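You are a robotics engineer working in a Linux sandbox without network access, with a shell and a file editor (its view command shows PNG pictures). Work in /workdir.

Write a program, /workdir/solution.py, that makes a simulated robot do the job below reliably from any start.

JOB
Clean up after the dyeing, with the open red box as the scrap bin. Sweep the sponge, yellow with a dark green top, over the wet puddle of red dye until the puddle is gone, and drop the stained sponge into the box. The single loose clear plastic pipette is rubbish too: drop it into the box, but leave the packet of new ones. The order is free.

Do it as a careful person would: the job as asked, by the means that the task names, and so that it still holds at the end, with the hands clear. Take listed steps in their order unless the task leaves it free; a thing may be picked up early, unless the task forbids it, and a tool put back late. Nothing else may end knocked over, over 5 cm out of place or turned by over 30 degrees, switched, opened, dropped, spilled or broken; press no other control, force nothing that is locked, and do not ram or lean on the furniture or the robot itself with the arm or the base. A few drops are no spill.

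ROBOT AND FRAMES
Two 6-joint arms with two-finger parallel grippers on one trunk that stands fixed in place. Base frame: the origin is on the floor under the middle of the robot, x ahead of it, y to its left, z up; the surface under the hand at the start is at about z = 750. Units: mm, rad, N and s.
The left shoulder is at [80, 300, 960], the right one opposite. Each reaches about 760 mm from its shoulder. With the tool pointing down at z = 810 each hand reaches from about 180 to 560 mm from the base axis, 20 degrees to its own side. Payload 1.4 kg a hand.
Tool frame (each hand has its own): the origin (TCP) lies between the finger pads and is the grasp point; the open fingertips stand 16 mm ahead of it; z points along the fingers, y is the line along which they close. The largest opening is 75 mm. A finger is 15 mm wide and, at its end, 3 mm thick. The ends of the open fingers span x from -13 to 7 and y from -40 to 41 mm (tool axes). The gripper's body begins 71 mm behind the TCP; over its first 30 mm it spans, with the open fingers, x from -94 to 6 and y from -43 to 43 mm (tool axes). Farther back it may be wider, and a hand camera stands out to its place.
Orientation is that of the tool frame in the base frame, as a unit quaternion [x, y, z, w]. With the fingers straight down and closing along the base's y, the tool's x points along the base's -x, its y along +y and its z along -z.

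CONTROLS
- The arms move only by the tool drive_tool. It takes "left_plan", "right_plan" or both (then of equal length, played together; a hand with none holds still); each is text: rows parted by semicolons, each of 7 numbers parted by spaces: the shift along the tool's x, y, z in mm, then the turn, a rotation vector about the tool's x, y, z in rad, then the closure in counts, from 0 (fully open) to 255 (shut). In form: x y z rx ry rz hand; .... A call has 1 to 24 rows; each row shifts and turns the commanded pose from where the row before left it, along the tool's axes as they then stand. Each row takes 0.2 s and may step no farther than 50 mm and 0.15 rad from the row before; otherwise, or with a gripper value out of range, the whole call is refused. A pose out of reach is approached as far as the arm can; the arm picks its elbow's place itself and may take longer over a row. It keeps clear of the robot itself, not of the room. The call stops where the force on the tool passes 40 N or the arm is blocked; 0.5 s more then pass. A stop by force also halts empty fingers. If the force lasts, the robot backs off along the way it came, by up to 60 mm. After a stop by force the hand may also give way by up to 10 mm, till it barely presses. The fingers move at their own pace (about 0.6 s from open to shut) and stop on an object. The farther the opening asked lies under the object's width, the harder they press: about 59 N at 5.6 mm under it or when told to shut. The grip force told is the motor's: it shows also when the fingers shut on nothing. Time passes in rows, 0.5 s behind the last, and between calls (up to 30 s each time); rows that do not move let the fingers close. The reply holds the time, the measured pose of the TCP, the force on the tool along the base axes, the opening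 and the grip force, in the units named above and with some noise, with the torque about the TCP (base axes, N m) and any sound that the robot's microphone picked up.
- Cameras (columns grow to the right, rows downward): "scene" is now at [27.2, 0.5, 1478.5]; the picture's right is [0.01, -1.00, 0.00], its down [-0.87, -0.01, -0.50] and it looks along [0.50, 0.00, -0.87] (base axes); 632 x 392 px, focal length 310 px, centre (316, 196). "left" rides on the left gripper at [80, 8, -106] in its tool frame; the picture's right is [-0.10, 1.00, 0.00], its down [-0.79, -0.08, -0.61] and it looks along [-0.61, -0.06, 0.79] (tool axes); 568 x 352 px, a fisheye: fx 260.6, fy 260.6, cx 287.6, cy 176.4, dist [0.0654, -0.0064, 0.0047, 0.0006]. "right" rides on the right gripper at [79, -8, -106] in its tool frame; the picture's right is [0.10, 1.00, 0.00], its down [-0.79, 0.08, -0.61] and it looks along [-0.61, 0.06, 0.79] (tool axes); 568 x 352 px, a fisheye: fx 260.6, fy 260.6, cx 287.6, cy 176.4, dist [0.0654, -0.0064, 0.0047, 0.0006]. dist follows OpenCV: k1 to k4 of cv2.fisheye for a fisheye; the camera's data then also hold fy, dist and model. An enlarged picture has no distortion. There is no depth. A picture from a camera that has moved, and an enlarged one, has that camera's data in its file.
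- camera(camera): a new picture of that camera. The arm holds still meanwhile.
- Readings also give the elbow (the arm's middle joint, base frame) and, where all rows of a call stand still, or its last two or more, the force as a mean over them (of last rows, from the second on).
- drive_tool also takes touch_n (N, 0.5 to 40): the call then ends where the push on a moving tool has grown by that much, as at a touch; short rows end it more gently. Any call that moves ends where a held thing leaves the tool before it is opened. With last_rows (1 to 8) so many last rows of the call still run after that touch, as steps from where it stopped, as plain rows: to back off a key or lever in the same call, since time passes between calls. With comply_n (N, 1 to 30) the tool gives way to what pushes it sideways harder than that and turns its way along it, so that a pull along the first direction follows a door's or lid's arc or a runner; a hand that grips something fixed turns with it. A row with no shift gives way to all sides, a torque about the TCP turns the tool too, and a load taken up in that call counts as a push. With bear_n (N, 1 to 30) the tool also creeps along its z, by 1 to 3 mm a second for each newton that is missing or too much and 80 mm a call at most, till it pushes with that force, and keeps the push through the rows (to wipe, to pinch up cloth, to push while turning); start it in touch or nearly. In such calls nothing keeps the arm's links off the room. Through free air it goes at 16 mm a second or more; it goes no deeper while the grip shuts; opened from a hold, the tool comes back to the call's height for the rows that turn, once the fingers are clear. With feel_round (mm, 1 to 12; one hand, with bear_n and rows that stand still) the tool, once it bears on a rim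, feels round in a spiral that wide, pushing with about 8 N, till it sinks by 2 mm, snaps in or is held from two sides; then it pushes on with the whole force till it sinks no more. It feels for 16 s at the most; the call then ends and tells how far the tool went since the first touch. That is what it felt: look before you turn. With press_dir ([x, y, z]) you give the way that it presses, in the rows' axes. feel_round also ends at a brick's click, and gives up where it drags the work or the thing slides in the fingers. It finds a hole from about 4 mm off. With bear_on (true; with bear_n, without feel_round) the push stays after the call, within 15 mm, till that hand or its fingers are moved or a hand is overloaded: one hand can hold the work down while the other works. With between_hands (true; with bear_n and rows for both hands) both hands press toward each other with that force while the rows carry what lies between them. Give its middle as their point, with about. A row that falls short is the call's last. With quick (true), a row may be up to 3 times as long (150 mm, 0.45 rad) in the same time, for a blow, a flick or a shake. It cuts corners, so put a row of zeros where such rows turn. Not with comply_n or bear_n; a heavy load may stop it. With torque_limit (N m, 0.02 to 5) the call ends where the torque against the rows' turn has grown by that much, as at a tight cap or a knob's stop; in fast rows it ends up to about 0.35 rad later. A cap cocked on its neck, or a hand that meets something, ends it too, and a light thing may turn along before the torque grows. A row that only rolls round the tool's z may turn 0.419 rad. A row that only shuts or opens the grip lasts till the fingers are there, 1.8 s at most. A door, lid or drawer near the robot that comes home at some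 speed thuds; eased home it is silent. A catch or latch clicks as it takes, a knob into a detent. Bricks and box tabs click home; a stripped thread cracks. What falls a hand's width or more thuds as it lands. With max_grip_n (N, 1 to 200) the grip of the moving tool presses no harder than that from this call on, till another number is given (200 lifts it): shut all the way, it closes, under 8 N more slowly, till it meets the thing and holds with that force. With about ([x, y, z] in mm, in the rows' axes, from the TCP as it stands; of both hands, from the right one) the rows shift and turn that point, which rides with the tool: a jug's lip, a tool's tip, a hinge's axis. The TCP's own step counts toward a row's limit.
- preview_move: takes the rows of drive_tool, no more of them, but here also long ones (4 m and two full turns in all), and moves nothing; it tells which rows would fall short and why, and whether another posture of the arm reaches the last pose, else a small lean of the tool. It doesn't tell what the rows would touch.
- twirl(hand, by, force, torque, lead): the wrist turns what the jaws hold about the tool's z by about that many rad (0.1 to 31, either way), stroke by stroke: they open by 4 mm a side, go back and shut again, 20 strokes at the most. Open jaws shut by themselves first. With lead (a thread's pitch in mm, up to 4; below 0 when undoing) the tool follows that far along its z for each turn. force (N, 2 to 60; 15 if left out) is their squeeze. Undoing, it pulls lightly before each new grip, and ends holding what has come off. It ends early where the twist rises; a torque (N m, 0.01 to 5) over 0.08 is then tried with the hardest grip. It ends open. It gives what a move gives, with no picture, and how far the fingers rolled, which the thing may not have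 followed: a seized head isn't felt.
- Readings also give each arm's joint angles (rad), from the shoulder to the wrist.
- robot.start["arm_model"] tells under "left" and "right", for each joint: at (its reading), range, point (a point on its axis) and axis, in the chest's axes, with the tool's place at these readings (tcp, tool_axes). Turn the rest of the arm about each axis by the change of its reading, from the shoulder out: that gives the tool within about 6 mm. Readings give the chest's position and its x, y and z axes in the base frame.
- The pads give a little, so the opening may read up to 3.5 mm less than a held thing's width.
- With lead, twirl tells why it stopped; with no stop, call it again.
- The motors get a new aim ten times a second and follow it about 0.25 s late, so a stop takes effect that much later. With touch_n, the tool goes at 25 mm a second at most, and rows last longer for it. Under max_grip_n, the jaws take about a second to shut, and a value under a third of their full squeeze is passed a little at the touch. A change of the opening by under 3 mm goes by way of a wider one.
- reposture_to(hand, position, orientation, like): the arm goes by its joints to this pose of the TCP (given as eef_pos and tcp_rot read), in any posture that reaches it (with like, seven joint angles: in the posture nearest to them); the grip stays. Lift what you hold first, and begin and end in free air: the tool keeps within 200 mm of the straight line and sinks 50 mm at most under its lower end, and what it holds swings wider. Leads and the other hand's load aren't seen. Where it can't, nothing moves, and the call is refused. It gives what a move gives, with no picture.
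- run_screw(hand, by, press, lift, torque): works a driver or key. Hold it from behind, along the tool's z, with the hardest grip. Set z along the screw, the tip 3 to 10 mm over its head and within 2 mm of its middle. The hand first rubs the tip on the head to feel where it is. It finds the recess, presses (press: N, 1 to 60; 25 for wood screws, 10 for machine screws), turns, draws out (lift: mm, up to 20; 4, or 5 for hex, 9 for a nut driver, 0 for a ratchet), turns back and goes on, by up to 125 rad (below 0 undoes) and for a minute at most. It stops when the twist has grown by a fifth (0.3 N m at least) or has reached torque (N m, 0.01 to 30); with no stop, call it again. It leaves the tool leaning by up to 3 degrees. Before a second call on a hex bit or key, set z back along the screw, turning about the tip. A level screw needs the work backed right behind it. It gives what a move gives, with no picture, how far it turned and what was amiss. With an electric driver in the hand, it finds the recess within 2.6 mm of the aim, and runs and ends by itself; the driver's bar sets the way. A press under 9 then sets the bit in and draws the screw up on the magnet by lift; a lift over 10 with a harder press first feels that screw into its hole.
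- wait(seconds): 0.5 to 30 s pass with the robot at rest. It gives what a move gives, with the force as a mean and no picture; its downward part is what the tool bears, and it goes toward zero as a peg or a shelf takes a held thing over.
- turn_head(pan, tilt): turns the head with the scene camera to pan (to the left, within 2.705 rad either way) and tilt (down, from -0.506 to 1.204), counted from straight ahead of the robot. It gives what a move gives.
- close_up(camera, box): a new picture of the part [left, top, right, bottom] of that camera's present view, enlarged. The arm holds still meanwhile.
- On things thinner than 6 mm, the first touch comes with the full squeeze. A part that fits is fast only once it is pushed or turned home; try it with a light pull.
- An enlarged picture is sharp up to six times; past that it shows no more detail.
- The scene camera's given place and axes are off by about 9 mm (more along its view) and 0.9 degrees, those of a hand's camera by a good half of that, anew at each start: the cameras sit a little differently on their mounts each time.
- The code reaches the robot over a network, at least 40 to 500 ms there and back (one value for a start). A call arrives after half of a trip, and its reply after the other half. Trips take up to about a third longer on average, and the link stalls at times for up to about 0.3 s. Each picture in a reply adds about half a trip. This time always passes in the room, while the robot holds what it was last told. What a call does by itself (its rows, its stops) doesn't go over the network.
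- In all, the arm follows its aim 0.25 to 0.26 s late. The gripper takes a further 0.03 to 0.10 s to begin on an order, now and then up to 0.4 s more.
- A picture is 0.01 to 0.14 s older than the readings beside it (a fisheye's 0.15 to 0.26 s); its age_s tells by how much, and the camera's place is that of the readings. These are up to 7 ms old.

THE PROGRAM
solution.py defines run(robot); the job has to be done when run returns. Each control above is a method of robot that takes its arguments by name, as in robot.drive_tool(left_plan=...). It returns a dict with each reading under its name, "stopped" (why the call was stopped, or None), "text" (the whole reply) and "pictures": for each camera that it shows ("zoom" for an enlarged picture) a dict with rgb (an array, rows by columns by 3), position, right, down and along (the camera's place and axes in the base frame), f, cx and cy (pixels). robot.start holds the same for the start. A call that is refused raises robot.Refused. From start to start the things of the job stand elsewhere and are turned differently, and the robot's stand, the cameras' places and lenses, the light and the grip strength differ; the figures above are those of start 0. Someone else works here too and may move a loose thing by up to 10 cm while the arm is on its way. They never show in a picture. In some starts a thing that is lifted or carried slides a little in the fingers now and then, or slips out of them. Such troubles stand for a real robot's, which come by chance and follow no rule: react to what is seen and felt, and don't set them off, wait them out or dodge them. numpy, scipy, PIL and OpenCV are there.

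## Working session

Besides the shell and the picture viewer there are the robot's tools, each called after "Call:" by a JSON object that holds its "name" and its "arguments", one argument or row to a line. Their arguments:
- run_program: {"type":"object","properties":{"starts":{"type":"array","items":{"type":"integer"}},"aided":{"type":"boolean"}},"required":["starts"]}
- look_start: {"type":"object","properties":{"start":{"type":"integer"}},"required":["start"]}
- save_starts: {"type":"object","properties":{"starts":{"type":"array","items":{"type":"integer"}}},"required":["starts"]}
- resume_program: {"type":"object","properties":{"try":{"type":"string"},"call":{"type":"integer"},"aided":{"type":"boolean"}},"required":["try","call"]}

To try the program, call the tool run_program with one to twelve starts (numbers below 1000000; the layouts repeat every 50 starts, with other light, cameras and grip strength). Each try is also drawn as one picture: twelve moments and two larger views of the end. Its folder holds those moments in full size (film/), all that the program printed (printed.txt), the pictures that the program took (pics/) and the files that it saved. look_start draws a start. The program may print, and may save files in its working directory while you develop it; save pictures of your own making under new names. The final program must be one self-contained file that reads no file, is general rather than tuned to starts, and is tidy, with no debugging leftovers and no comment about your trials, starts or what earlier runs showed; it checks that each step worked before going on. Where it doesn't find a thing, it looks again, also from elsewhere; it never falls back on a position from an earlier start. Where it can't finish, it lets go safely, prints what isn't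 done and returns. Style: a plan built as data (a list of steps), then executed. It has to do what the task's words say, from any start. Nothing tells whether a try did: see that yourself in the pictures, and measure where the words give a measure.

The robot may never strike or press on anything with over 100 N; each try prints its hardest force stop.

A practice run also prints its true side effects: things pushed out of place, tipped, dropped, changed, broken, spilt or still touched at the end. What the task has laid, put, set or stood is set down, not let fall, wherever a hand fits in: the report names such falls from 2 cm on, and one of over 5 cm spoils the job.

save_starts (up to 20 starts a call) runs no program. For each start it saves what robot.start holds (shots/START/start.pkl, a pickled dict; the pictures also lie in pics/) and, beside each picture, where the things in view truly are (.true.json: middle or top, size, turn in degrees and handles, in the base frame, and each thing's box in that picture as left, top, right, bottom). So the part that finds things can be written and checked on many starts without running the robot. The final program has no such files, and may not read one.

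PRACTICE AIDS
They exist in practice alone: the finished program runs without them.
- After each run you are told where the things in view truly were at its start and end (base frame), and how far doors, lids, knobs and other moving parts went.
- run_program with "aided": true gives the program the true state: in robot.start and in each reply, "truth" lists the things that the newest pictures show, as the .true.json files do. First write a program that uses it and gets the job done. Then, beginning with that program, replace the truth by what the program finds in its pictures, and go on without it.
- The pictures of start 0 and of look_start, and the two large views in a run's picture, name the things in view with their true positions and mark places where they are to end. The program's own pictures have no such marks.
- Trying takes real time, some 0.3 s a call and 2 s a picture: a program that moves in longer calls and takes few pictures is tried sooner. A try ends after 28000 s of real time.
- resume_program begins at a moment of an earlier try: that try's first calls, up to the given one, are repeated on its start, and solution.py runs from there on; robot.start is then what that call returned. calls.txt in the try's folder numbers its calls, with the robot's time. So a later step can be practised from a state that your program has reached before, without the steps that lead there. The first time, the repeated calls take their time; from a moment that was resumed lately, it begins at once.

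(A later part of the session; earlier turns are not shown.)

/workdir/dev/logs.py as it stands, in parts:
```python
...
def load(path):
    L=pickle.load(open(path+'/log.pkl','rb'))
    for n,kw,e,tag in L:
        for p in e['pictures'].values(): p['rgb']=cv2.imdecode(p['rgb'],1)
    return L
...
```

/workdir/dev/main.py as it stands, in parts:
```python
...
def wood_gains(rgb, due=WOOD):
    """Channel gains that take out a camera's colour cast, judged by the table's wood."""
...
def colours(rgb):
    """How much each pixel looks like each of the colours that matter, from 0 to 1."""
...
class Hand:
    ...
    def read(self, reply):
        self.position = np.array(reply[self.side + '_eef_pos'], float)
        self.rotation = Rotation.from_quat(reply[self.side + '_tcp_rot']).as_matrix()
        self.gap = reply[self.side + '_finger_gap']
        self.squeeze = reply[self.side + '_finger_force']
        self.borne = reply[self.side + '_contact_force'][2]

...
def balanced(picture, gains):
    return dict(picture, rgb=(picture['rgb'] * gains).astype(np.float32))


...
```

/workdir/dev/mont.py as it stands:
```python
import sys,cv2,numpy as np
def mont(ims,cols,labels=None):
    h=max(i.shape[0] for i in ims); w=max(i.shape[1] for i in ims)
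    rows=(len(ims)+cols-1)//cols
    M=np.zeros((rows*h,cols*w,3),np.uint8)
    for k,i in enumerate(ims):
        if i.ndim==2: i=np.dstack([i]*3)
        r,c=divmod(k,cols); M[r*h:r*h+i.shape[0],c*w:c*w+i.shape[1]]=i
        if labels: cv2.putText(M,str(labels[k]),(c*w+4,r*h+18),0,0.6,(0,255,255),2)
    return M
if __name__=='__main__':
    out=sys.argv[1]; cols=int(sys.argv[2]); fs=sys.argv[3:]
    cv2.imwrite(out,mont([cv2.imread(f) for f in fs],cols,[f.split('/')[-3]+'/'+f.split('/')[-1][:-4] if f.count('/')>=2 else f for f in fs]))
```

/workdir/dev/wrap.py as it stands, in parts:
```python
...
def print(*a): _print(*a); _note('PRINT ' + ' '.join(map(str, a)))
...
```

```bash
cd /workdir/dev && cat p1_geo.py p2_see.py
```

```text
"""Clean up after the dyeing: bin the loose pipette, wipe up the dye, bin the sponge.

The head camera finds things, the hand cameras guide each grasp, and every step is
checked by sight or by the fingers before the next one begins. Units: mm, rad, N.
"""
from collections import namedtuple

import cv2
import numpy as np
from scipy.spatial import cKDTree
from scipy.spatial.transform import Rotation

TABLE = 750.0
UP = np.array([0.0, 0.0, 1.0])
BOX_HALF, BOX_HEIGHT = 65.5, 97.0
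RIM = TABLE + BOX_HEIGHT
SPONGE_SIZE, SPONGE_GREEN = np.array([90.0, 60.0, 32.0]), 8.0
PIPETTE_HALF, PIPETTE_RADIUS = 79.0, 6.3
BULB = -58.0                                 # the bulb's place along the pipette, from its middle
WORK_AREA = (250.0, 900.0, -480.0, 470.0)    # x and y limits of what the hands can work on


class Trouble(Exception):
    """A step did not work out; it may be tried again."""


# ---------------------------------------------------------------- geometry

def heading(yaw):
    yaw = np.asarray(yaw, float)
    return np.stack([np.cos(yaw), np.sin(yaw), 0 * yaw], -1)


def wrapped(angle, period=2 * np.pi):
    return (angle + period / 2) % period - period / 2


def turned(yaw):
    return Rotation.from_rotvec(np.multiply.outer(yaw, UP)).as_matrix()


def grid(*axes):
    """All combinations of the given values, one per row."""
    return np.stack(np.meshgrid(*axes, indexing='ij'), -1).reshape(-1, len(axes)).astype(float)


def span(half, step):
    count = int(round(half / step))
    return np.arange(-count, count + 1) * step


def project(picture, points):
    """Pixel places of base-frame points."""
    d = np.asarray(points, float) - picture['position']
    x, y, z = d @ picture['right'], d @ picture['down'], d @ picture['along']
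    if picture.get('model') == 'fisheye':
        r = np.hypot(x, y) + 1e-9
        t = np.arctan2(r, z)
        scale = t * np.polyval(np.r_[picture['dist'][::-1], 1.0], t * t) / r
    else:
        scale = 1 / np.maximum(z, 1e-3)
    return np.stack([picture['cx'] + picture['f'] * x * scale, picture['cy'] + picture['f'] * y * scale], -1)


def rays(picture, pixels):
    """Base-frame directions in which these pixels look."""
    xy = (np.asarray(pixels, float) - [picture['cx'], picture['cy']]) / picture['f']
    if picture.get('model') == 'fisheye':
        r = np.linalg.norm(xy, axis=-1, keepdims=True) + 1e-9
        t = r
        for _ in range(8):
            t = r / np.polyval(np.r_[picture['dist'][::-1], 1.0], t * t)
        xy = xy * np.tan(np.minimum(t, 1.5)) / r
    return xy[..., :1] * picture['right'] + xy[..., 1:] * picture['down'] + picture['along']


def on_level(picture, pixels, z):
    """Where these pixels meet the level plane at height z."""
    d = rays(picture, pixels)
    return picture['position'] + d * (z - picture['position'][2]) / np.minimum(d[..., 2:], -1e-3)


def sample(image, pixels, outside=0.0):
    """Bilinear values of an image at a 2-D array of pixel places."""
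    return cv2.remap(image, (pixels - 0.5).astype(np.float32), None, cv2.INTER_LINEAR,
                     borderMode=cv2.BORDER_CONSTANT, borderValue=(outside,) * 3)


def top_view(picture, area, z, step):
    """The picture laid onto a level plane (rows along x, columns along y), and each cell's place."""
    xs, ys = np.arange(area[0], area[1], step), np.arange(area[2], area[3], step)
    places = grid(xs, ys, [z]).reshape(len(xs), len(ys), 3)
    return sample(picture['rgb'], project(picture, places)), places


def around(point, half):
    return point[0] - half, point[0] + half, point[1] - half, point[1] + half


def within(point, area):
    return area[0] <= point[0] <= area[1] and area[2] <= point[1] <= area[3]


def ramp(value, low, high):
    return np.clip((value - low) / (high - low), 0, 1).astype(np.float32)


# ---------------------------------------------------------------- seeing

Thing = namedtuple('Thing', 'place yaw score size', defaults=(None,))
WOOD = np.array([1.0, 0.66, 0.44])           # the table's colour once a picture is balanced
STEEP_WOOD = np.array([1.0, 0.63, 0.40])     # the same from the head, which sees less of its sheen


def apart(one, other):
    return np.linalg.norm((one.place - other.place)[:2])


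def wood_gains(rgb, due=WOOD):
    """Channel gains that take out a camera's colour cast, judged by the table's wood."""
    pixels = rgb[(rgb[..., 0] > 110) & (rgb[..., 0] < 245)] + 1.0
    tones, wood = pixels / pixels[:, :1], due
    for spread in (0.6, 0.4, 0.25, 0.2):
        alike = tones[(abs(np.log(tones / wood)) < spread * np.array([1, 1, 1.7])).all(1)]
        if len(alike) > 500:
            wood = np.median(alike, 0)
    return due / wood


def colours(rgb):
    """How much each pixel looks like each of the colours that matter, from 0 to 1."""
    r, g, b = cv2.split(cv2.GaussianBlur(rgb, (0, 0), 0.7) + 1.0)
    tint, lit = b / g - g / r, ramp(r, 25, 40)
    return {
        'red': ramp(g / r, 0.24, 0.17) * lit,
        'lining': np.maximum(ramp(tint, 0.08, 0.15) * ramp(g / r, 0.28, 0.38), ramp(b / r, 0.6, 0.7)),
        'green': ramp(g / r, 0.95, 1.15) * ramp(b / g, 0.85, 0.72) * ramp(g, 8, 14),
        'yellow': ramp(g / r, 0.42, 0.50) * ramp(tint, -0.15, -0.24) * ramp(g / r, 1.15, 0.95) * lit,
        'wood': ramp(g / r, 0.44, 0.50) * ramp(abs(tint - 0.02), 0.15, 0.11) * ramp(r, 70, 90),
        'hand': ramp(r - b, 32, 22) * ramp(r, 105, 85) * ramp(g - b, 14, 9) * ramp(g / r, 0.35, 0.5),
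    }


def blobs(mask, least):
    """The pixel places of each connected patch of a mask, the largest first."""
    _, labels, stats, _ = cv2.connectedComponentsWithStats(mask.astype(np.uint8))
    order = [i for i in np.argsort(-stats[:, 4]) if i and stats[i, 4] >= least]
    return [np.argwhere(labels == i)[:, ::-1] + 0.5 for i in order]


def softened(image, sigma=1.2):
    return cv2.GaussianBlur(image, (0, 0), sigma)


def cuboid_skin(size, step):
    """Points spread over the faces of an upright cuboid, with their outward normals."""
    ticks = [(np.arange(n) + 0.5) / n * s - s / 2 for s in size for n in [int(np.ceil(s / step))]]
    points, normals = [], []
    for axis, sign in grid([0, 1, 2], [-1, 1]).astype(int):
        face = grid(*[[sign * size[axis] / 2] if a == axis else ticks[a] for a in range(3)])
        points.append(face)
        normals.append(np.tile(np.eye(3)[axis] * sign, (len(face), 1)))
    return np.vstack(points), np.vstack(normals)


def stood(points, poses, z):
    """The points of a thing for each of its poses (x, y, yaw) at height z."""
    return points @ turned(poses[:, 2]).transpose(0, 2, 1) + np.c_[poses[:, :2], np.full(len(poses), z)][:, None]


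def best_pose(scores, guess, reach, shift, yaws):
    """The (x, y, yaw) within reach of the guess that scores best, and its score; searched from coarse to fine."""
    poses, turn = np.r_[guess[:2], 0.0] + grid(span(reach, shift), span(reach, shift), yaws), yaws[1] - yaws[0]
    for _ in range(6):
        score = np.hstack([scores(part) for part in np.array_split(poses, len(poses) // 5000 + 1)])
        best, shift, turn = poses[np.argmax(score)], shift / 2, turn / 2
        poses = best + grid(span(2 * shift, shift), span(2 * shift, shift), span(2 * turn, turn))
    return best, float(score.max())


def fit_cuboid(picture, skin, paints, guess, period, reach):
    """Place and yaw at which a painted cuboid matches the picture best.

    paints is a list of (which skin points, map of their colour).
    """
    points, normals = skin

    def scores(poses):
        world, outward = stood(points, poses, guess[2]), stood(normals, poses * [0, 0, 1], 0)
        sight = picture['position'] - world
        weight = np.maximum((outward * sight).sum(-1), 0) / np.linalg.norm(sight, axis=-1) ** 3
        pixels = project(picture, world)
        match = sum((sample(paint, pixels[:, which], 0.5) * weight[:, which]).sum(1) for which, paint in paints)
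        return match / weight.sum(1)

    pose, score = best_pose(scores, guess, reach, reach / 3, np.arange(0, period, np.pi / 12))
    return Thing(np.r_[pose[:2], guess[2]], pose[2], score)


def best_of(things, least):
    return max((thing for thing in things if thing.score > least), key=lambda thing: thing.score, default=None)


def find_box(picture):
    """The open box: red walls with a gold ribbon, under an opening that shows the pale lining."""
    paint = colours(picture['rgb'])
    hidden = 0.5 * paint['hand']
    inside = np.maximum.reduce([paint['lining'] * (1 - hidden), 0.7 * paint['green'], 0.6 * paint['yellow'], hidden])
    walls = np.maximum.reduce([paint['red'], 0.7 * paint['yellow'], hidden])
    skin = cuboid_skin([2 * BOX_HALF, 2 * BOX_HALF, BOX_HEIGHT], 10)
    opening = skin[1][:, 2] > 0
    paints = [(opening, softened(inside)), (~opening, softened(walls))]
    found = []
    for patch in blobs(cv2.dilate(paint['red'], np.ones((5, 5))) > 0.5, 300)[:6]:
        guess = on_level(picture, patch, TABLE + BOX_HEIGHT / 2).mean(0) + [45, 0, 0]
        if within(guess, (330, 930, -450, 200)):
            found.append(fit_cuboid(picture, skin, paints, guess, np.pi / 2, 75))
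    return best_of(found, 0.6)


def box_corners(box, margin=3.0):
    half = BOX_HALF + margin
    return grid([-half, half], [-half, half], [-BOX_HEIGHT / 2, BOX_HEIGHT / 2]) @ turned(box.yaw).T + box.place


def pot_shape():
    """Points on the pot's rim, on each rod of its handle, and on all the rest. It leans on the handle, along -x."""
    ring = heading(np.radians(np.arange(0, 360, 6)))
    rim = ring * (61 + 6 * np.exp(-(ring[:, :1] / 0.22) ** 2))
    rods = [np.linspace([-61, 15.5 * side, -4], [-174, 10 * side, -4], 24) for side in (-1, 1, -0.5, 0, 0.5)]
    bowl = [ring * radius - UP * np.interp(radius, [32, 40, 46, 52, 61], [52, 40, 26, 12, 0])
            for radius in (4, 12, 20, 28, 36, 42, 46, 50, 55)]
    hook = np.linspace([61, 0, 0], [86, 0, -4], 5)
    lean = Rotation.from_rotvec([0, -0.3, 0])
    return [lean.apply(part) + UP * 62 for part in (rim, *rods[:2], np.vstack([*rods[2:], *bowl, hook]))]


def pot_parts(pot):
    return [part @ turned(pot.yaw).T + pot.place for part in pot_shape()]


def pot_outlines(pot):
    """The pot's rim and each rod of its handle, made a little wider."""
    wider = 2.5 * heading(np.arange(6) * np.pi / 3)
    return [(part[:, None] + wider).reshape(-1, 3) for part in pot_parts(pot)[:3]]


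def find_pot(picture, area):
    """The melting pot, by edges that run along its rim and handle. Its place is on the table, under the bowl."""
    level, eye = TABLE + 50, np.asarray(picture['position'])
    view, _ = top_view(picture, area, level, 1.0)
    slopes = np.gradient(softened(np.log(view[..., 1] + 12), 1.2))
    across = 2 * np.arctan2(slopes[1], slopes[0])
    edges = softened(np.dstack([np.cos(across), np.sin(across)]) * ramp(np.hypot(*slopes), 0.02, 0.1)[..., None], 2.0)
    rim, *rods, _ = (part[::2] for part in pot_shape())
    points = np.vstack([rim, *rods])
    normals = np.r_[np.linspace(0, 2 * np.pi, len(rim), endpoint=False), np.full(len(points) - len(rim), np.pi / 2)]

    def scores(poses):
        world = stood(points, poses, TABLE)
        flat = eye + (world - eye) * (level - eye[2]) / (world[..., 2:] - eye[2])
        edge = sample(edges, (flat[..., :2] - [area[0], area[2]])[..., ::-1] + 0.5)
        match = (edge * heading(2 * (normals + poses[:, 2:]))[..., :2]).sum(-1)
        return 0.65 * match[:, :len(rim)].mean(1) + 0.35 * match[:, len(rim):].mean(1)

    middle, reach = np.reshape(area, (2, 2)).mean(1), (area[1] - area[0]) / 2 - 50
    pose, score = best_pose(scores, middle, reach, 5.0, np.radians(np.arange(0, 360, 5)))
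    return best_of([Thing(np.r_[pose[:2], TABLE], pose[2], score)], 0.42)


def behind(picture, bodies, places):
    """Which of these places the picture shows within the outline of a body, each given by its points."""
    mask = np.zeros(picture['rgb'].shape[:2], np.float32)
    for points in bodies:
        pixels = np.clip(project(picture, points), -20000, 20000)
        cv2.fillConvexPoly(mask, cv2.convexHull(pixels.astype(np.int32)), 1.0)
    return sample(mask, project(picture, places)) > 0.5


def behind_box(picture, box, places):
    return behind(picture, [box_corners(box)], places)


def find_sponge(picture, area):
    """The sponge on the table, however it lies. Its size is (along its yaw, across, upward)."""
    paint = colours(picture['rgb'])
    green, yellow = (softened(np.maximum(paint[name], 0.3 * paint['hand'])) for name in ('green', 'yellow'))
    lies = [((0, 1, 2), 2, 1), ((0, 1, 2), 2, -1), ((0, 2, 1), 1, 1), ((1, 2, 0), 1, 1)]
    found = []
    for patch in blobs(green + yellow > 0.7, 150)[:8]:
        places = on_level(picture, patch, TABLE + 20)
        middle = np.median(places, 0)
        if not within(middle, area) or np.ptp(places, axis=0).max() < 45:
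            continue
        for order, axis, sign in lies:
            size = SPONGE_SIZE[list(order)]
            skin = cuboid_skin(size, 6)
            scourer = sign * skin[0][:, axis] > SPONGE_SIZE[2] / 2 - SPONGE_GREEN
            fit = fit_cuboid(picture, skin, [(scourer, green), (~scourer, yellow)],
                             np.r_[middle[:2], TABLE + size[2] / 2], np.pi if axis == 2 else 2 * np.pi, 30)
            found.append(fit._replace(size=size))
            if fit.score > 0.78:
                return found[-1]
    return best_of(found, 0.58)


def find_puddle(picture, box):
    """The puddle: a round, deep red patch that lies flat on the wood. Its size is its radius."""
    step = 1.5
    view, places = top_view(picture, WORK_AREA, TABLE, step)
    paint = colours(view)
    found = []
    for patch in blobs((paint['red'] > 0.5) & ~behind_box(picture, box, places), 150):
        hull = cv2.convexHull(patch.astype(np.int32))
        centre, radius = cv2.minEnclosingCircle(hull)
        ring = np.array(centre) + (radius + 5) * heading(np.linspace(0, 2 * np.pi, 40))[None, :, :2]
        on_wood = sample(paint['wood'], ring).mean()
        if 14 < radius * step < 60 and on_wood > 0.55 and cv2.contourArea(hull) > 0.45 * np.pi * radius ** 2:
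            found.append(Thing(places[int(centre[1]), int(centre[0])], 0.0, on_wood * len(patch), radius * step))
    return best_of(found, 0)


# What is left after wiping: the place of the largest drop, if any, and the film of dye, at its reddest and as a map.
Stain = namedtuple('Stain', 'drop strength map')


def find_stain(picture, puddle, box):
    """What is redder than clean wood at the puddle's place and around it. None if the place is hidden."""
    view, places = top_view(picture, around(puddle.place, puddle.size + 55), TABLE, 0.5)
    view = softened(view, 2)
    r, g, b = cv2.split(view + 6.0)
    table = colours(view)['wood'] + ramp(g / r, 0.5, 0.44) * ramp(r, 40, 60) > 0.5
    table = cv2.morphologyEx(table.astype(np.uint8), cv2.MORPH_CLOSE, np.ones((15, 15))) > 0
    table &= ~behind(picture, [box_corners(box, 12)], places)
    beyond = np.linalg.norm((places - puddle.place)[..., :2], axis=-1) - puddle.size
    spot, surround = beyond < 0, table & (beyond > 15)
    if table[spot].mean() < 0.6 or surround.sum() < 8000:
        return None
    tone = np.log(r / g)
    ground = np.maximum(cv2.morphologyEx(tone, cv2.MORPH_OPEN, np.ones((41, 41))), np.median(tone[surround]))
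    drops = blobs((tone > ground + 0.22) & table & (beyond < 50), 4)
    drop = places[tuple(drops[0].mean(0)[::-1].astype(int))] if drops else None
    film = np.where(g < 0.3 * r, 0.3, np.log(r * b / (g * g)))
    film = softened(np.where(table, film - np.median(film[surround]), 0).astype(np.float32), 12)
    return Stain(drop, float(film[spot].max()), film[beyond < 25])


def haze_map(picture, area, bodies):
    """Narrow strips with more blue than wood and bamboo have: clear plastic adds it to what lies under it.

    Gives this haze in 1 mm cells, and which cells are seen and not behind one of the bodies.
    """
    view, places = top_view(picture, area, TABLE + PIPETTE_RADIUS, 0.5)
    r, g, b = cv2.split(view + 4.0)
    seen = ((view.max(-1) > 0) & ~behind(picture, bodies, places))[::2, ::2]
    haze = softened(b - 0.82 * g * np.sqrt(g / r), 1.4)[::2, ::2]
    disc = cv2.getStructuringElement(cv2.MORPH_ELLIPSE, (21, 21))
    ground = cv2.erode(np.where(seen, softened(haze, 1.0), 255), disc)
    ground = softened(cv2.dilate(np.where(seen, ground, -255), disc).clip(-30), 1.0)
    return np.clip(haze - ground, -3, 18) * seen, np.float32(seen)


def pipette_pattern(step, focus):
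    """Cells over a pipette near one place along it, as (along, across) from its middle, and the haze due in each."""
    along = span(88, step)
    cells = np.stack(np.meshgrid(along[abs(along - focus) < 110], span(10, step)), -1)
    half = np.interp(cells[..., 0], [-81, -78, -73, -43, -35, 28, 50, 77, 81],
                     [-1.5, 4, 6.5, 6.5, 3.8, 3.8, 2.7, 1.2, -1.5])
    depth = half - abs(cells[..., 1])
    return cells, ramp(depth, -1.3 * step, 1.3 * step) * (1 + 0.7 * ramp(depth, 3.5, 1))


def map_patches(image, poses, cells):
    """What a map of 1 mm cells holds at these cells around each pose (row, column, yaw)."""
    places = cells.reshape(-1, 2) @ turned(poses[:, 2])[:, :2, :2].transpose(0, 2, 1) + poses[:, None, :2]
    return sample(image, places.reshape(-1, cells.shape[1], 2)[..., ::-1] + 0.5).reshape(-1, *cells.shape[:2])


def likeness(patches, seen, pattern, axis):
    """Correlation of the seen part of each patch with the pattern, apart from their means along these axes."""
    count = seen.sum(axis, keepdims=True) + 1e-3
    patches, pattern = (each - (each * seen).sum(axis, keepdims=True) / count for each in (patches, pattern))
    power = ((seen * patches ** 2).sum((1, 2)) + 100) * ((0.3 + 0.7 * seen) * pattern ** 2).sum((1, 2))
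    return (seen * patches * pattern).sum((1, 2)) / np.sqrt(power)


def pipette_candidates(haze, yaws, focus):
    """Poses (row, column, yaw) in a haze map at which a pipette's outline fits roughly."""
    cells, pattern = pipette_pattern(2, focus)
    haze, reach = softened(haze), span(np.hypot(*haze.shape) / 2, 2)
    everywhere = np.stack(np.meshgrid(reach, reach), -1)
    grain = np.float32(everywhere.sum(-1) % 4 / 4)
    found = []
    for yaw in yaws:
        middle = np.r_[np.array(haze.shape) / 2, yaw]
        fit = cv2.matchTemplate(map_patches(haze, middle[None], everywhere)[0] + grain, pattern, cv2.TM_CCOEFF_NORMED)
        _, score, _, (column, row) = cv2.minMaxLoc(fit)
        found.append((score, middle + turned(yaw) @ [*(everywhere[row, column] - cells[0, 0]), 0]))
    distinct = []
    for _, pose in sorted(found, key=lambda match: -match[0]):
        if all(np.linalg.norm((pose - other)[:2]) > 60 or abs(wrapped(pose[2] - other[2])) > 0.2 for other in distinct):
            distinct.append(pose)
    return distinct[:8]


def find_pipette(picture, area, least, bodies, yaws=span(np.pi, 0.043), focus=0.0):
    """The loose pipette; its yaw points from the bulb to the tip.

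    It has to fit as a whole, and also in what sets it apart from any straight line.
    """
    haze, seen = haze_map(picture, area, bodies)
    cells, pattern = pipette_pattern(1, focus)
    found = []
    for best in pipette_candidates(haze, yaws, focus):
        for reach, slide, shift, turn in ((60, 4, 1.2, 0.02), (9, 3, 1, 0.015), (2.4, 0.8, 0.3, 0.005)):
            poses = best + grid(span(reach, slide), span(2 * shift, shift), span(2 * turn, turn)) @ turned(best[2]).T
            patches = map_patches(haze, poses, cells), map_patches(seen, poses, cells)
            fits = np.array([likeness(*patches, pattern, axis) for axis in ((-2, -1), -1)])
            pick = np.argmax(fits.sum(0))
            best = poses[pick]
        found.append(Thing(np.r_[best[:2] + [area[0], area[2]], TABLE + PIPETTE_RADIUS], best[2], fits[:, pick].min()))
    return best_of(found, least)


def camera_shift(pictures, position, rotation, gap):
    """How far a hand's camera sits from its stated place (tool axes), told by the open fingertips.

    The pictures are from different poses, the last one from the pose given: only the
    fingers are dark in all of them. None if the fingertips are not made out.
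    """
    picture = pictures[-1]
    dark = True
    for each in pictures:
        r, _, b = cv2.split(softened(each['rgb'], 0.7))
        dark &= r < np.where(b > 0.8 * r, 0.45, 0.3) * np.percentile(r, 92)
    patches = blobs(cv2.morphologyEx(dark.astype(np.uint8), cv2.MORPH_OPEN, np.ones((2, 2))), 2000)
    if not patches:
        return None
    fingers = np.vstack(patches)
    lhs, rhs = [], []
    for side in (-1, 1):
        tip = position + rotation @ [4.0, side * (gap / 2 + 1.7), 16.0]
        near = fingers[(abs(fingers - project(picture, tip)) < 32).all(1)]
        if len(near) < 30:
            return None
        top = near[near[:, 1] < near[:, 1].min() + 2.5]
        ray = rays(picture, [top[:, 0].mean(), top[:, 1].min() - 1.5])
        across = np.eye(3) - np.outer(ray, ray) / (ray @ ray)
        lhs.append(across)
        rhs.append(across @ (tip - picture['position']))
    shift, misfit = np.linalg.lstsq(np.vstack(lhs), np.hstack(rhs), rcond=None)[:2]
    return shift @ rotation if np.linalg.norm(shift) < 26 and misfit[0] < 5 else None
```

```bash
cd /workdir/dev && cat wrap.py t_show.py ev.py logs.py t_left.py; ls /workdir/runs | tail -15
```

```text
# ---- development wrapper ----
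import pickle as _pk, sys as _sys, time as _time
_TRACE = []; _last = None
def _who():
    f, names = _sys._getframe(2), []
    while f:
        if isinstance(f.f_locals.get('self'), Job) and not f.f_code.co_name.startswith('<'): names.append(f.f_code.co_name)
        f = f.f_back
    return '/'.join(names[::-1][1:] or names)
def _restart(robot):
    d = _pk.load(open('/workdir/shots/%s/start.pkl' % open('/workdir/dev/resume.txt').read().strip(), 'rb'))
    d.update({k: v for k, v in robot.drive_tool(left_plan='0 0 0 0 0 0 0', right_plan='0 0 0 0 0 0 0').items() if k != 'pictures'}); return d
class _Spy:
    def __init__(s, robot):
        s._r = robot; s.start = robot.start if 'arm_model' in robot.start and len(robot.start.get('pictures', {})) == 3 else _restart(robot); s.Refused = robot.Refused; s.log = []; s.t = 0
        s._add('start', {}, s.start, '')
    def _add(s, n, kw, r, tag):
        e = {k: v for k, v in r.items() if k != 'pictures'}
        e['pictures'] = {c: {k: (v if k != 'rgb' else cv2.imencode('.png', np.ascontiguousarray(v))[1]) for k, v in p.items()} for c, p in r.get('pictures', {}).items()}
        s.log.append((n, kw, e, tag)); s.t = r.get('time', s.t)
        if r.get('stopped'): _note('STOP ' + r['stopped'])
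    def __getattr__(s, n):
        f = getattr(s._r, n)
        def g(**kw):
            r = f(**kw); s._add(n, kw, r, _who()); return r
        return g
def _fmt(v):
    if isinstance(v, Thing): return '%s yaw %.0f s %.3f %s' % (v.place.round(1), np.degrees(v.yaw), v.score, np.round(v.size, 1) if v.size is not None else '')
    if isinstance(v, Stain):
        global _last
        d = (_last - v.map).max() if _last is not None and _last.shape == v.map.shape else -1; _last = v.map
        return '%s strength %.3f mean %.3f change %.3f' % (None if v.drop is None else v.drop.round(0), v.strength, v.map.mean(), d)
    if isinstance(v, Choice): return '%s ypr%s cost %.0f along %.0f' % (v.position.round(0), np.round(Rotation.from_matrix(v.rotation @ FINGERS_DOWN).as_euler('ZXY', degrees=True)[[0, 2, 1]] * [1, -1, 1]), v.cost, v.along)
    return str(np.round(v, 1)) if isinstance(v, np.ndarray) else str(v)
def _note(t): _TRACE.append('%d t%.0f %s' % (len(_spy.log) - 1, _spy.t, t))
_lg = Hand.let_go
def _let_go(h, o):
    if not h.load: _note('SWUNG at %s gap %.1f' % (h.position.round(0), h.gap)); return _lg(h, o)
    _note('LET GO %s at %s gap %.1f planned pts %s' % (h.load.kind.name, h.position.round(0), h.gap, placed(h.load.points, h.position, h.rotation).mean(0).round(0)))
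    if 'truth' in _spy.start:
        r = _spy.camera(camera=h.side); r2 = _spy.camera(camera='scene')
        T = {t['name']: t for t in r['truth'] + r2['truth']}
        _note('   truth ' + ' '.join('%s %s' % (n, T[n]['centre']) for n in (h.load.kind.name, 'gift box') if n in T))
    _lg(h, o)
Hand.let_go = _let_go
def _traced(name, f):
    def g(*a, **k):
        v = f(*a, **k); _note('%s %s' % (name, _fmt(v))); return v
    return g
for _n in [n for n in list(globals()) if n.startswith(('find_', 'plan_')) and n != 'plan_grasp' or n in ('camera_shift', 'sponge_grasp')]: globals()[_n] = _traced(_n, globals()[_n])
_pg = Job.grip
def _grip(s, hand, load):
    _note('GRIP %s %s at %s' % (hand.side, _fmt(load.grasp), hand.position.round(0))); _pg(s, hand, load); _note('   gap %.1f' % hand.gap)
Job.grip = _grip
_pt = Job.pipette_taker
def _taker(s, p):
    h, g = _pt(s, p); _note('TAKER %s %s' % (h.side, _fmt(g))); return h, g
Job.pipette_taker = _taker
_print = print
def print(*a): _print(*a); _note('PRINT ' + ' '.join(map(str, a)))
_run = run
def run(robot):
    global _spy
    _spy = _Spy(robot)
    import os
    if os.path.exists('/workdir/dev/short'): del PLAN[2:]
    try: _run(_spy)
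    finally:
        _pk.dump(_spy.log, open('log.pkl', 'wb')); open('trace.txt', 'w').write('\n'.join(_TRACE) + '\n')
import sys
from logs import *
from main import *
L=load('../runs/'+sys.argv[1]); g=wood_gains(L[0][2]['pictures']['scene']['rgb']); print(g)
V=[]
for j in map(int,sys.argv[2:]):
    for c,p in L[j][2]['pictures'].items():
        im=p['rgb']; s=480/im.shape[0]; V.append(cv2.resize(im,None,fx=s,fy=s)[:480,:,::-1]); print(j,c,im.shape,(im[...,0]>=250).mean())
cv2.imwrite('../out/m.png',np.hstack(V))
import sys,glob
from logs import *
from main import *
V=[]
for run in sorted(glob.glob('../runs/%s_*'%sys.argv[1]),key=lambda r:int(r.split('start')[1])):
    L=load(run); last={}; ev=[]
    for i,(n,kw,e,tag) in enumerate(L):
        for t in e.get('truth',[]):
            if t['name'] in ('pipette','sponge','gift box'):
                v=np.array(t['centre']); o=last.get(t['name']); last[t['name']]=v
                if o is not None and np.linalg.norm(v-o)>(3 if t['name']=='gift box' else 7) and (t['name']=='gift box' or 'rub' not in tag and max(v[2],o[2])<(763 if t['name']=='pipette' else 790)): ev.append('%d:%s%s@%s'%(i,t['name'][:3],(v-o).astype(int),tag.split('/')[-1][:8]))
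    tr=open(run+'/trace.txt').read().splitlines()
    st=[l.split('strength')[1].split()[0] for l in tr if 'strength' in l]
    g=[int(l.split()[0]) for l in tr if 'GRIP right' in l and 'along 0' in l]
    gaps=g and ['%.0f'%e['right_finger_gap'] for n,kw,e,t in L[g[0]+1:g[0]+4]]
    print(run.split('/')[-1],'stain',*st,'| gaps',*gaps,'|',*ev,'|',*[l.split(': ')[-1] for l in tr if ('PRINT' in l and not l.endswith(': done')) or 'STOP' in l],'swings',sum('SWUNG' in l for l in tr),'relay',sum('plan_set_down' in l for l in tr))
    w=[l for l in tr if 'find_puddle [' in l]
    if not w or not st: continue
    c=np.array(w[0].split('[')[1].split(']')[0].split(),float); g=np.ones(3)
    k=[int(l.split()[0]) for l in tr if 'strength' in l]
    ims=[top_view(balanced(L[j][2]['pictures']['zoom'],g),around(c,100),TABLE,1.25)[0][::-1,::-1,::-1] for j in (int(w[0].split()[0]),k[0],k[-1])]
    im=np.clip(np.vstack(ims),0,255).astype(np.uint8).copy(); cv2.putText(im,run.split('start')[1],(2,14),0,0.5,(255,255,255)); V.append(im)
cv2.imwrite('../out/m.png',np.hstack(V))
import pickle,cv2,glob,numpy as np
from mont import mont
def load(path):
    L=pickle.load(open(path+'/log.pkl','rb'))
    for n,kw,e,tag in L:
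        for p in e['pictures'].values(): p['rgb']=cv2.imdecode(p['rgb'],1)
    return L
def pics(path):
    return [(i,tag,c,p,e) for i,(n,kw,e,tag) in enumerate(load(path)) for c,p in e['pictures'].items()]
def show(path,out,sel=None,cols=3,scale=1.0):
    P=[x for x in pics(path) if (sel is None and x[0]>0) or (sel is not None and sel(x))]
    M=mont([cv2.resize(x[3]['rgb'][...,::-1],None,fx=scale,fy=scale,interpolation=cv2.INTER_AREA) for x in P],cols,['%d %s'%(x[0],x[1]) for x in P]); cv2.imwrite(out,M)
import sys
from logs import *
from main import *
L=load('../runs/'+sys.argv[1]); a,b=int(sys.argv[2]),int(sys.argv[3]); prev=None
for i,(n,kw,e,tag) in enumerate(L):
    if n!='drive_tool' or 'left_plan' not in kw: continue
    p=np.array(e['left_eef_pos']); R=Rotation.from_quat(e['left_tcp_rot']).as_matrix()
    if a<=i<=b:
        rows=np.array([r.split() for r in kw['left_plan'].split(';')],float); sh=prev[1]@rows[:,:3].sum(0)
        ypr=np.round(Rotation.from_matrix(R@FINGERS_DOWN).as_euler('ZXY',degrees=True)[[0,2,1]]*[1,-1,1]).astype(int)
        T={t['name']:t['centre'] for t in e.get('truth',[])}
        print(i,'B' if 'bear_n' in kw else ' ','r%d'%len(rows),'cmd',sh.round().astype(int),'->',p.round().astype(int),ypr,'F',np.round(e['left_contact_force']).astype(int),'g%.0f'%e['left_finger_gap'],np.array(T.get('pipette',[0])).astype(int),np.array(T.get('gift box',[0])).astype(int)[:2],(e['stopped'] or '')[:45])
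    prev=p,R
029_start178
029_start179
029_start181
029_start182
029_start185
030_start154
030_start155
030_start157
030_start160
030_start164
030_start167
030_start169
030_start172
030_start173
030_start179
```

```bash
cd /workdir/dev && python ev.py 030; grep -n -i "sponge\|PRINT" ../runs/030_start160/trace.txt | head -50
```

```text
030_start154 stain 0.028 0.015 0.014 | gaps 34 28 26 | 18:pip[  1 -29   0]@straddle 49:pip[-8 18  0]@pick_pip | the pipette is not where it was swings 1 relay 0
030_start155 stain 0.022 0.022 | gaps 34 28 28 | | swings 0 relay 0
030_start157 stain 0.016 0.015 | gaps 32 28 27 | | swings 0 relay 0
030_start160 stain | gaps | | the sponge is not where it was the sponge is not where it was the sponge is not where it was the sponge is not where it was the sponge is not where it was the sponge is not where it was NOT DONE NOT DONE swings 0 relay 0
030_start164 stain 0.020 0.006 0.007 | gaps 32 38 30 | 26:pip[ 17 -23   0]@straddle 55:pip[-9 20  1]@pick_pip 56:pip[ 1 -8 -3]@pick_pip | the pipette is not where it was swings 1 relay 0
030_start167 stain | gaps 24 14 14 | 63:spo[4 4 7]@straddle 72:spo[-3 -3 -7]@set_down 73:spo[  0  -2 -10]@set_down 77:spo[15 17 -3]@set_down 93:spo[5 6 9]@straddle 115:spo[ 1  0 -7]@set_down 119:spo[15 17 11]@set_down 121:spo[-6 -6 -1]@set_down 423:pip[-12   8   0]@drop_in_ | the sponge slips as it is lifted the sponge slips on the way to the puddle the sponge slips while wiping the sponge slips while wiping the hand does not come to rest over the sponge the hand does not come to rest over the sponge NOT DONE the hand does not come to rest over the sponge the hand does not come to rest over the sponge the hand does not come to rest over the sponge the hand does not come to rest over the sponge swings 0 relay 0
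030_start169 stain 0.015 0.014 0.012 | gaps 35 31 28 | | swings 0 relay 0
030_start172 stain 0.008 0.007 | gaps 32 27 25 | 77:spo[2 8 0]@grip 77:pip[6 9 0]@grip 145:spo[-12  -7  16]@lift | the right hand meets something on its way down swings 0 relay 1
030_start173 stain 0.007 0.007 | gaps 34 29 28 | 18:pip[ 15 -23   0]@straddle 44:pip[-15  21   2]@pick_pip 63:pip[ 2 -8  1]@grip | the pipette is not where it was swings 1 relay 0
030_start179 stain 0.025 0.010 0.011 | gaps 33 28 28 | | swings 0 relay 0
4:10 t9 PRINT find the box: done
29:42 t56 PRINT drop the pipette into the box: done
30:42 t56 PRINT move the hands clear: done
33:45 t56 find_sponge [427.5 -80.8 766. ] yaw 115 s 0.886 [90. 60. 32.]
34:45 t56 sponge_grasp [423. -71. 773.] ypr[-65.  36.   0.] cost 34 along 0
35:49 t84 find_sponge None
36:56 t89 find_sponge [434.3 -97.9 766. ] yaw 118 s 0.601 [90. 60. 32.]
37:56 t89 sponge_grasp [429. -88. 773.] ypr[-62.  36.  -0.] cost 33 along 0
38:59 t93 find_sponge None
39:59 t93 PRINT wipe up the puddle: the sponge is not where it was
41:64 t101 find_sponge [434.3 -98.1 766. ] yaw 115 s 0.885 [90. 60. 32.]
42:64 t101 sponge_grasp [430. -88. 773.] ypr[-65.  36.   0.] cost 34 along 0
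43:67 t108 find_sponge [432.1 -96.1 766. ] yaw 120 s 0.663 [90. 60. 32.]
44:67 t108 sponge_grasp [427. -86. 773.] ypr[-60.  36.   0.] cost 33 along 0
45:71 t112 find_sponge None
46:71 t112 PRINT wipe up the puddle: the sponge is not where it was
48:76 t120 find_sponge [432.1 -96.1 766. ] yaw 115 s 0.884 [90. 60. 32.]
49:76 t120 sponge_grasp [427. -86. 773.] ypr[-65.  36.   0.] cost 34 along 0
50:79 t128 find_sponge [432.5 -96.5 766. ] yaw 119 s 0.631 [90. 60. 32.]
51:79 t128 sponge_grasp [427. -87. 773.] ypr[-61.  36.   0.] cost 33 along 0
52:84 t132 find_sponge None
53:84 t132 PRINT wipe up the puddle: the sponge is not where it was
55:89 t140 find_sponge [432.9 -96.5 766. ] yaw 115 s 0.885 [90. 60. 32.]
56:89 t140 sponge_grasp [428. -87. 773.] ypr[-65.  36.   0.] cost 34 along 0
57:92 t148 find_sponge [433.2 -95.7 766. ] yaw 117 s 0.660 [90. 60. 32.]
58:92 t148 sponge_grasp [428. -86. 773.] ypr[-63.  36.   0.] cost 34 along 0
59:96 t152 find_sponge None
60:96 t152 PRINT wipe up the puddle: the sponge is not where it was
62:101 t160 find_sponge [432.9 -95.4 766. ] yaw 115 s 0.883 [90. 60. 32.]
63:101 t160 sponge_grasp [428. -85. 773.] ypr[-65.  36.   0.] cost 34 along 0
64:104 t168 find_sponge [431.8 -96.4 766. ] yaw 119 s 0.658 [90. 60. 32.]
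65:104 t168 sponge_grasp [426. -87. 773.] ypr[-61.  36.   0.] cost 33 along 0
66:111 t173 find_sponge None
67:111 t173 PRINT wipe up the puddle: the sponge is not where it was
69:116 t182 find_sponge [431.8 -96.5 766. ] yaw 115 s 0.884 [90. 60. 32.]
70:116 t182 sponge_grasp [427. -87. 773.] ypr[-65.  36.   0.] cost 34 along 0
71:119 t189 find_sponge [431.5 -95.4 766. ] yaw 119 s 0.643 [90. 60. 32.]
72:119 t189 sponge_grasp [426. -86. 773.] ypr[-61.  36.   0.] cost 33 along 0
73:122 t192 find_sponge None
74:122 t192 PRINT wipe up the puddle: the sponge is not where it was
75:122 t192 PRINT wipe up the puddle: NOT DONE
76:122 t192 PRINT drop the sponge into the box: NOT DONE
77:125 t200 PRINT move the hands clear: done
```

```bash
cd /workdir/dev && python t_show.py 030_start160 49 56 59 && python - <<'E'
from logs import *
from main import *
L=load('../runs/030_start160')
p=L[0][2]['pictures']['right']; print(wood_gains(p['rgb']), wood_gains(L[0][2]['pictures']['left']['rgb']))
E
```

```text
[1.         1.00970149 0.9843299 ]
49 right (352, 568, 3) 0.0
56 right (352, 568, 3) 0.0
59 right (352, 568, 3) 6.50208066581306e-05
[1.         0.924      0.87022222] [1.         1.27085106 1.42202899]
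```

View /workdir/out/m.png

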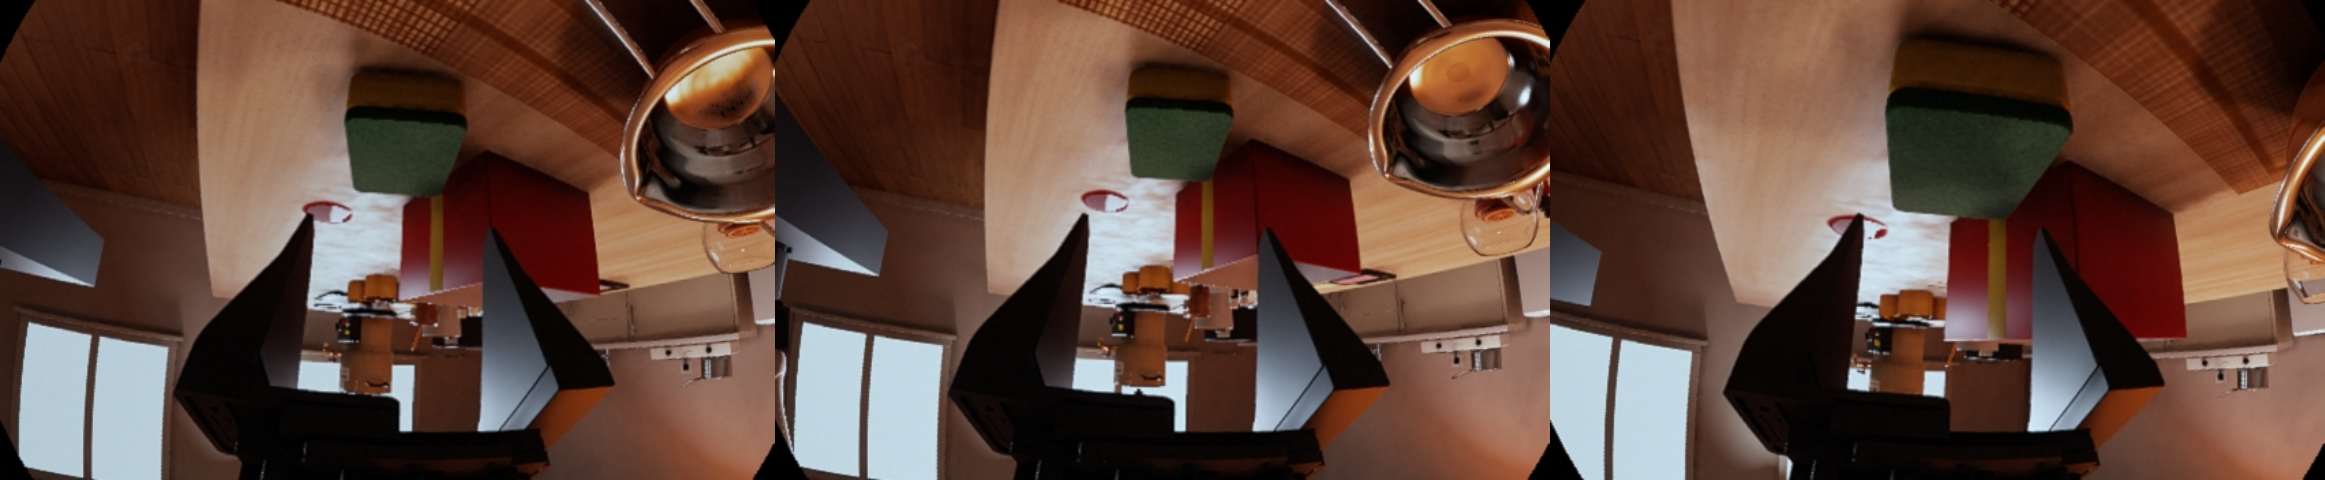

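```bash
cd /workdir/dev && cat > t_sp.py <<'E'
import sys
from logs import *
from main import *
L=load('../runs/'+sys.argv[1]); g=wood_gains(L[0][2]['pictures']['right']['rgb'])
V=[]
for j in map(int,sys.argv[2:]):
    p=balanced(L[j][2]['pictures']['right'],g); c=colours(p['rgb'])
    im=np.dstack([c['hand']*120,np.maximum(c['green'],c['yellow'])*255,c['yellow']*255]).astype(np.uint8)
    V.append(np.vstack([np.clip(255*(p['rgb'][...,::-1]/255)**0.6,0,255).astype(np.uint8),im]))
cv2.imwrite('../out/m.png',np.hstack(V))
E
python t_sp.py 030_start160 49 56 59; python - <<'E'
from logs import *
from main import *
L=load('../runs/030_start160')
g=wood_gains(L[0][2]['pictures']['right']['rgb'])
im=L[59][2]['pictures']['right']['rgb']*g
for y in range(25,165,8): print(y, im[y-1:y+2,305:315].mean((0,1)).round(), im[y-1:y+2,265:275].mean((0,1)).round(), im[y-1:y+2,345:355].mean((0,1)).round())
E
```

```text
25 [40. 17.  8.] [24.  9.  4.] [77. 38. 21.]
33 [22.  8.  2.] [43. 18.  3.] [38. 16.  8.]
41 [52. 22.  4.] [53. 23.  4.] [37. 14.  2.]
49 [54. 23.  4.] [54. 23.  3.] [51. 21.  3.]
57 [58. 25.  4.] [64. 29.  5.] [54. 22.  4.]
65 [46. 19.  4.] [8. 5. 1.] [60. 26.  4.]
73 [4. 5. 2.] [4. 6. 2.] [23.  9.  2.]
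81 [ 7. 11.  3.] [24. 32. 18.] [3. 4. 2.]
89 [29. 36. 21.] [27. 33. 19.] [35. 39. 24.]
97 [28. 34. 20.] [29. 38. 21.] [43. 49. 30.]
105 [31. 36. 22.] [31. 36. 21.] [46. 50. 32.]
113 [32. 38. 22.] [35. 41. 25.] [42. 46. 30.]
121 [34. 38. 24.] [38. 42. 27.] [43. 47. 31.]
129 [36. 40. 25.] [42. 45. 29.] [45. 49. 31.]
137 [45. 47. 32.] [49. 50. 34.] [45. 41. 28.]
145 [54. 57. 39.] [61. 61. 43.] [35. 14.  9.]
153 [54. 55. 38.] [67. 64. 47.] [37.  4.  3.]
161 [64. 14.  9.] [193. 182. 177.] [49.  5.  3.]
```

View /workdir/out/m.png

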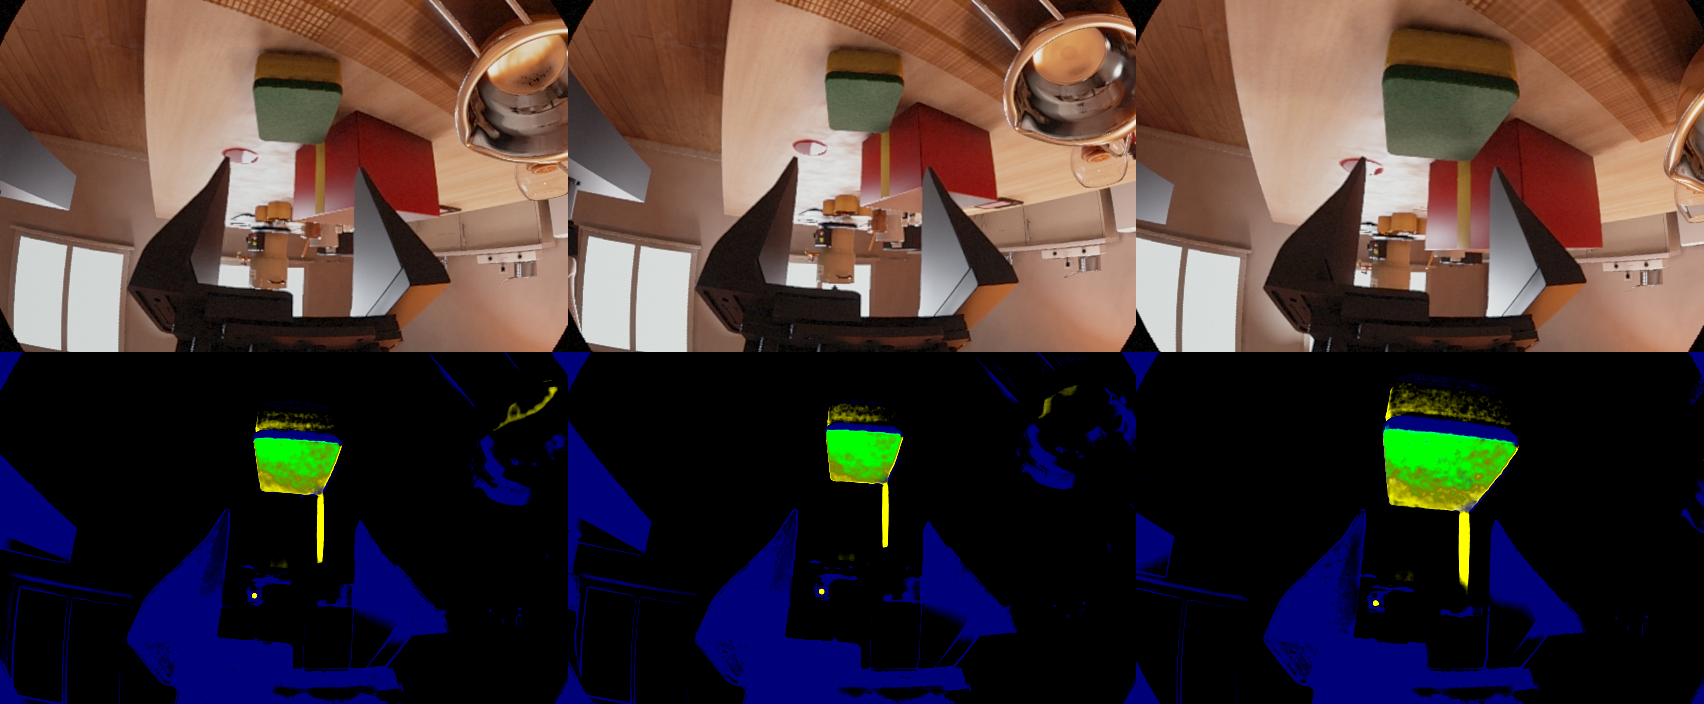

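```bash
cd /workdir/dev && cat > mk_sp.py <<'E'
import sys,glob,pickle
from logs import *
from main import *
D=[]
for run in sorted(glob.glob('../runs/0*_start*')):
    if int(run.split('/')[-1][:3])<12: continue
    try: L=pickle.load(open(run+'/log.pkl','rb')); tr=open(run+'/trace.txt').read().splitlines()
    except Exception as ex: continue
    if 'right' not in L[0][2]['pictures']: continue
    sh=[l for l in tr if 'camera_shift [' in l]
    if len(sh)<2: continue
    shift=np.array(sh[1].split('[')[1].split(']')[0].split(),float)
    g=wood_gains(cv2.imdecode(L[0][2]['pictures']['right']['rgb'],1))
    for l in tr:
        if ' find_sponge ' in l:
            j=int(l.split()[0]); n,kw,e,tag=L[j]
            if 'right' in e['pictures'] and n=='camera':
                p=dict(e['pictures']['right']); R=Rotation.from_quat(e['right_tcp_rot']).as_matrix(); p['position']=np.array(p['position'])+R@shift
                T={t['name']:t for t in e.get('truth',[])}
                D.append(dict(run=run.split('/')[-1],j=j,p=p,g=g,line=l,truth=T.get('sponge'),tag=tag,pos=np.array(e['right_eef_pos']),R=R,gap=e['right_finger_gap']))
pickle.dump(D,open('sp.pkl','wb')); print(len(D),len({d['run'] for d in D}))
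S={}
for d in D: S.setdefault(d['run'],[]).append(float(d['line'].split(' s ')[1].split()[0]) if ' s ' in d['line'] else 0)
for r in sorted(S,key=lambda r:min(S[r]))[:30]: print(r,S[r][:8])
print(D[-1]['truth'])
E
python mk_sp.py
```

```text
Traceback (most recent call last):
  File "/workdir/dev/mk_sp.py", line 18, in <module>
    p=dict(e['pictures']['right']); R=Rotation.from_quat(e['right_tcp_rot']).as_matrix(); p['position']=np.array(p['position'])+R@shift
                                                         ~^^^^^^^^^^^^^^^^^
KeyError: 'right_tcp_rot'
```

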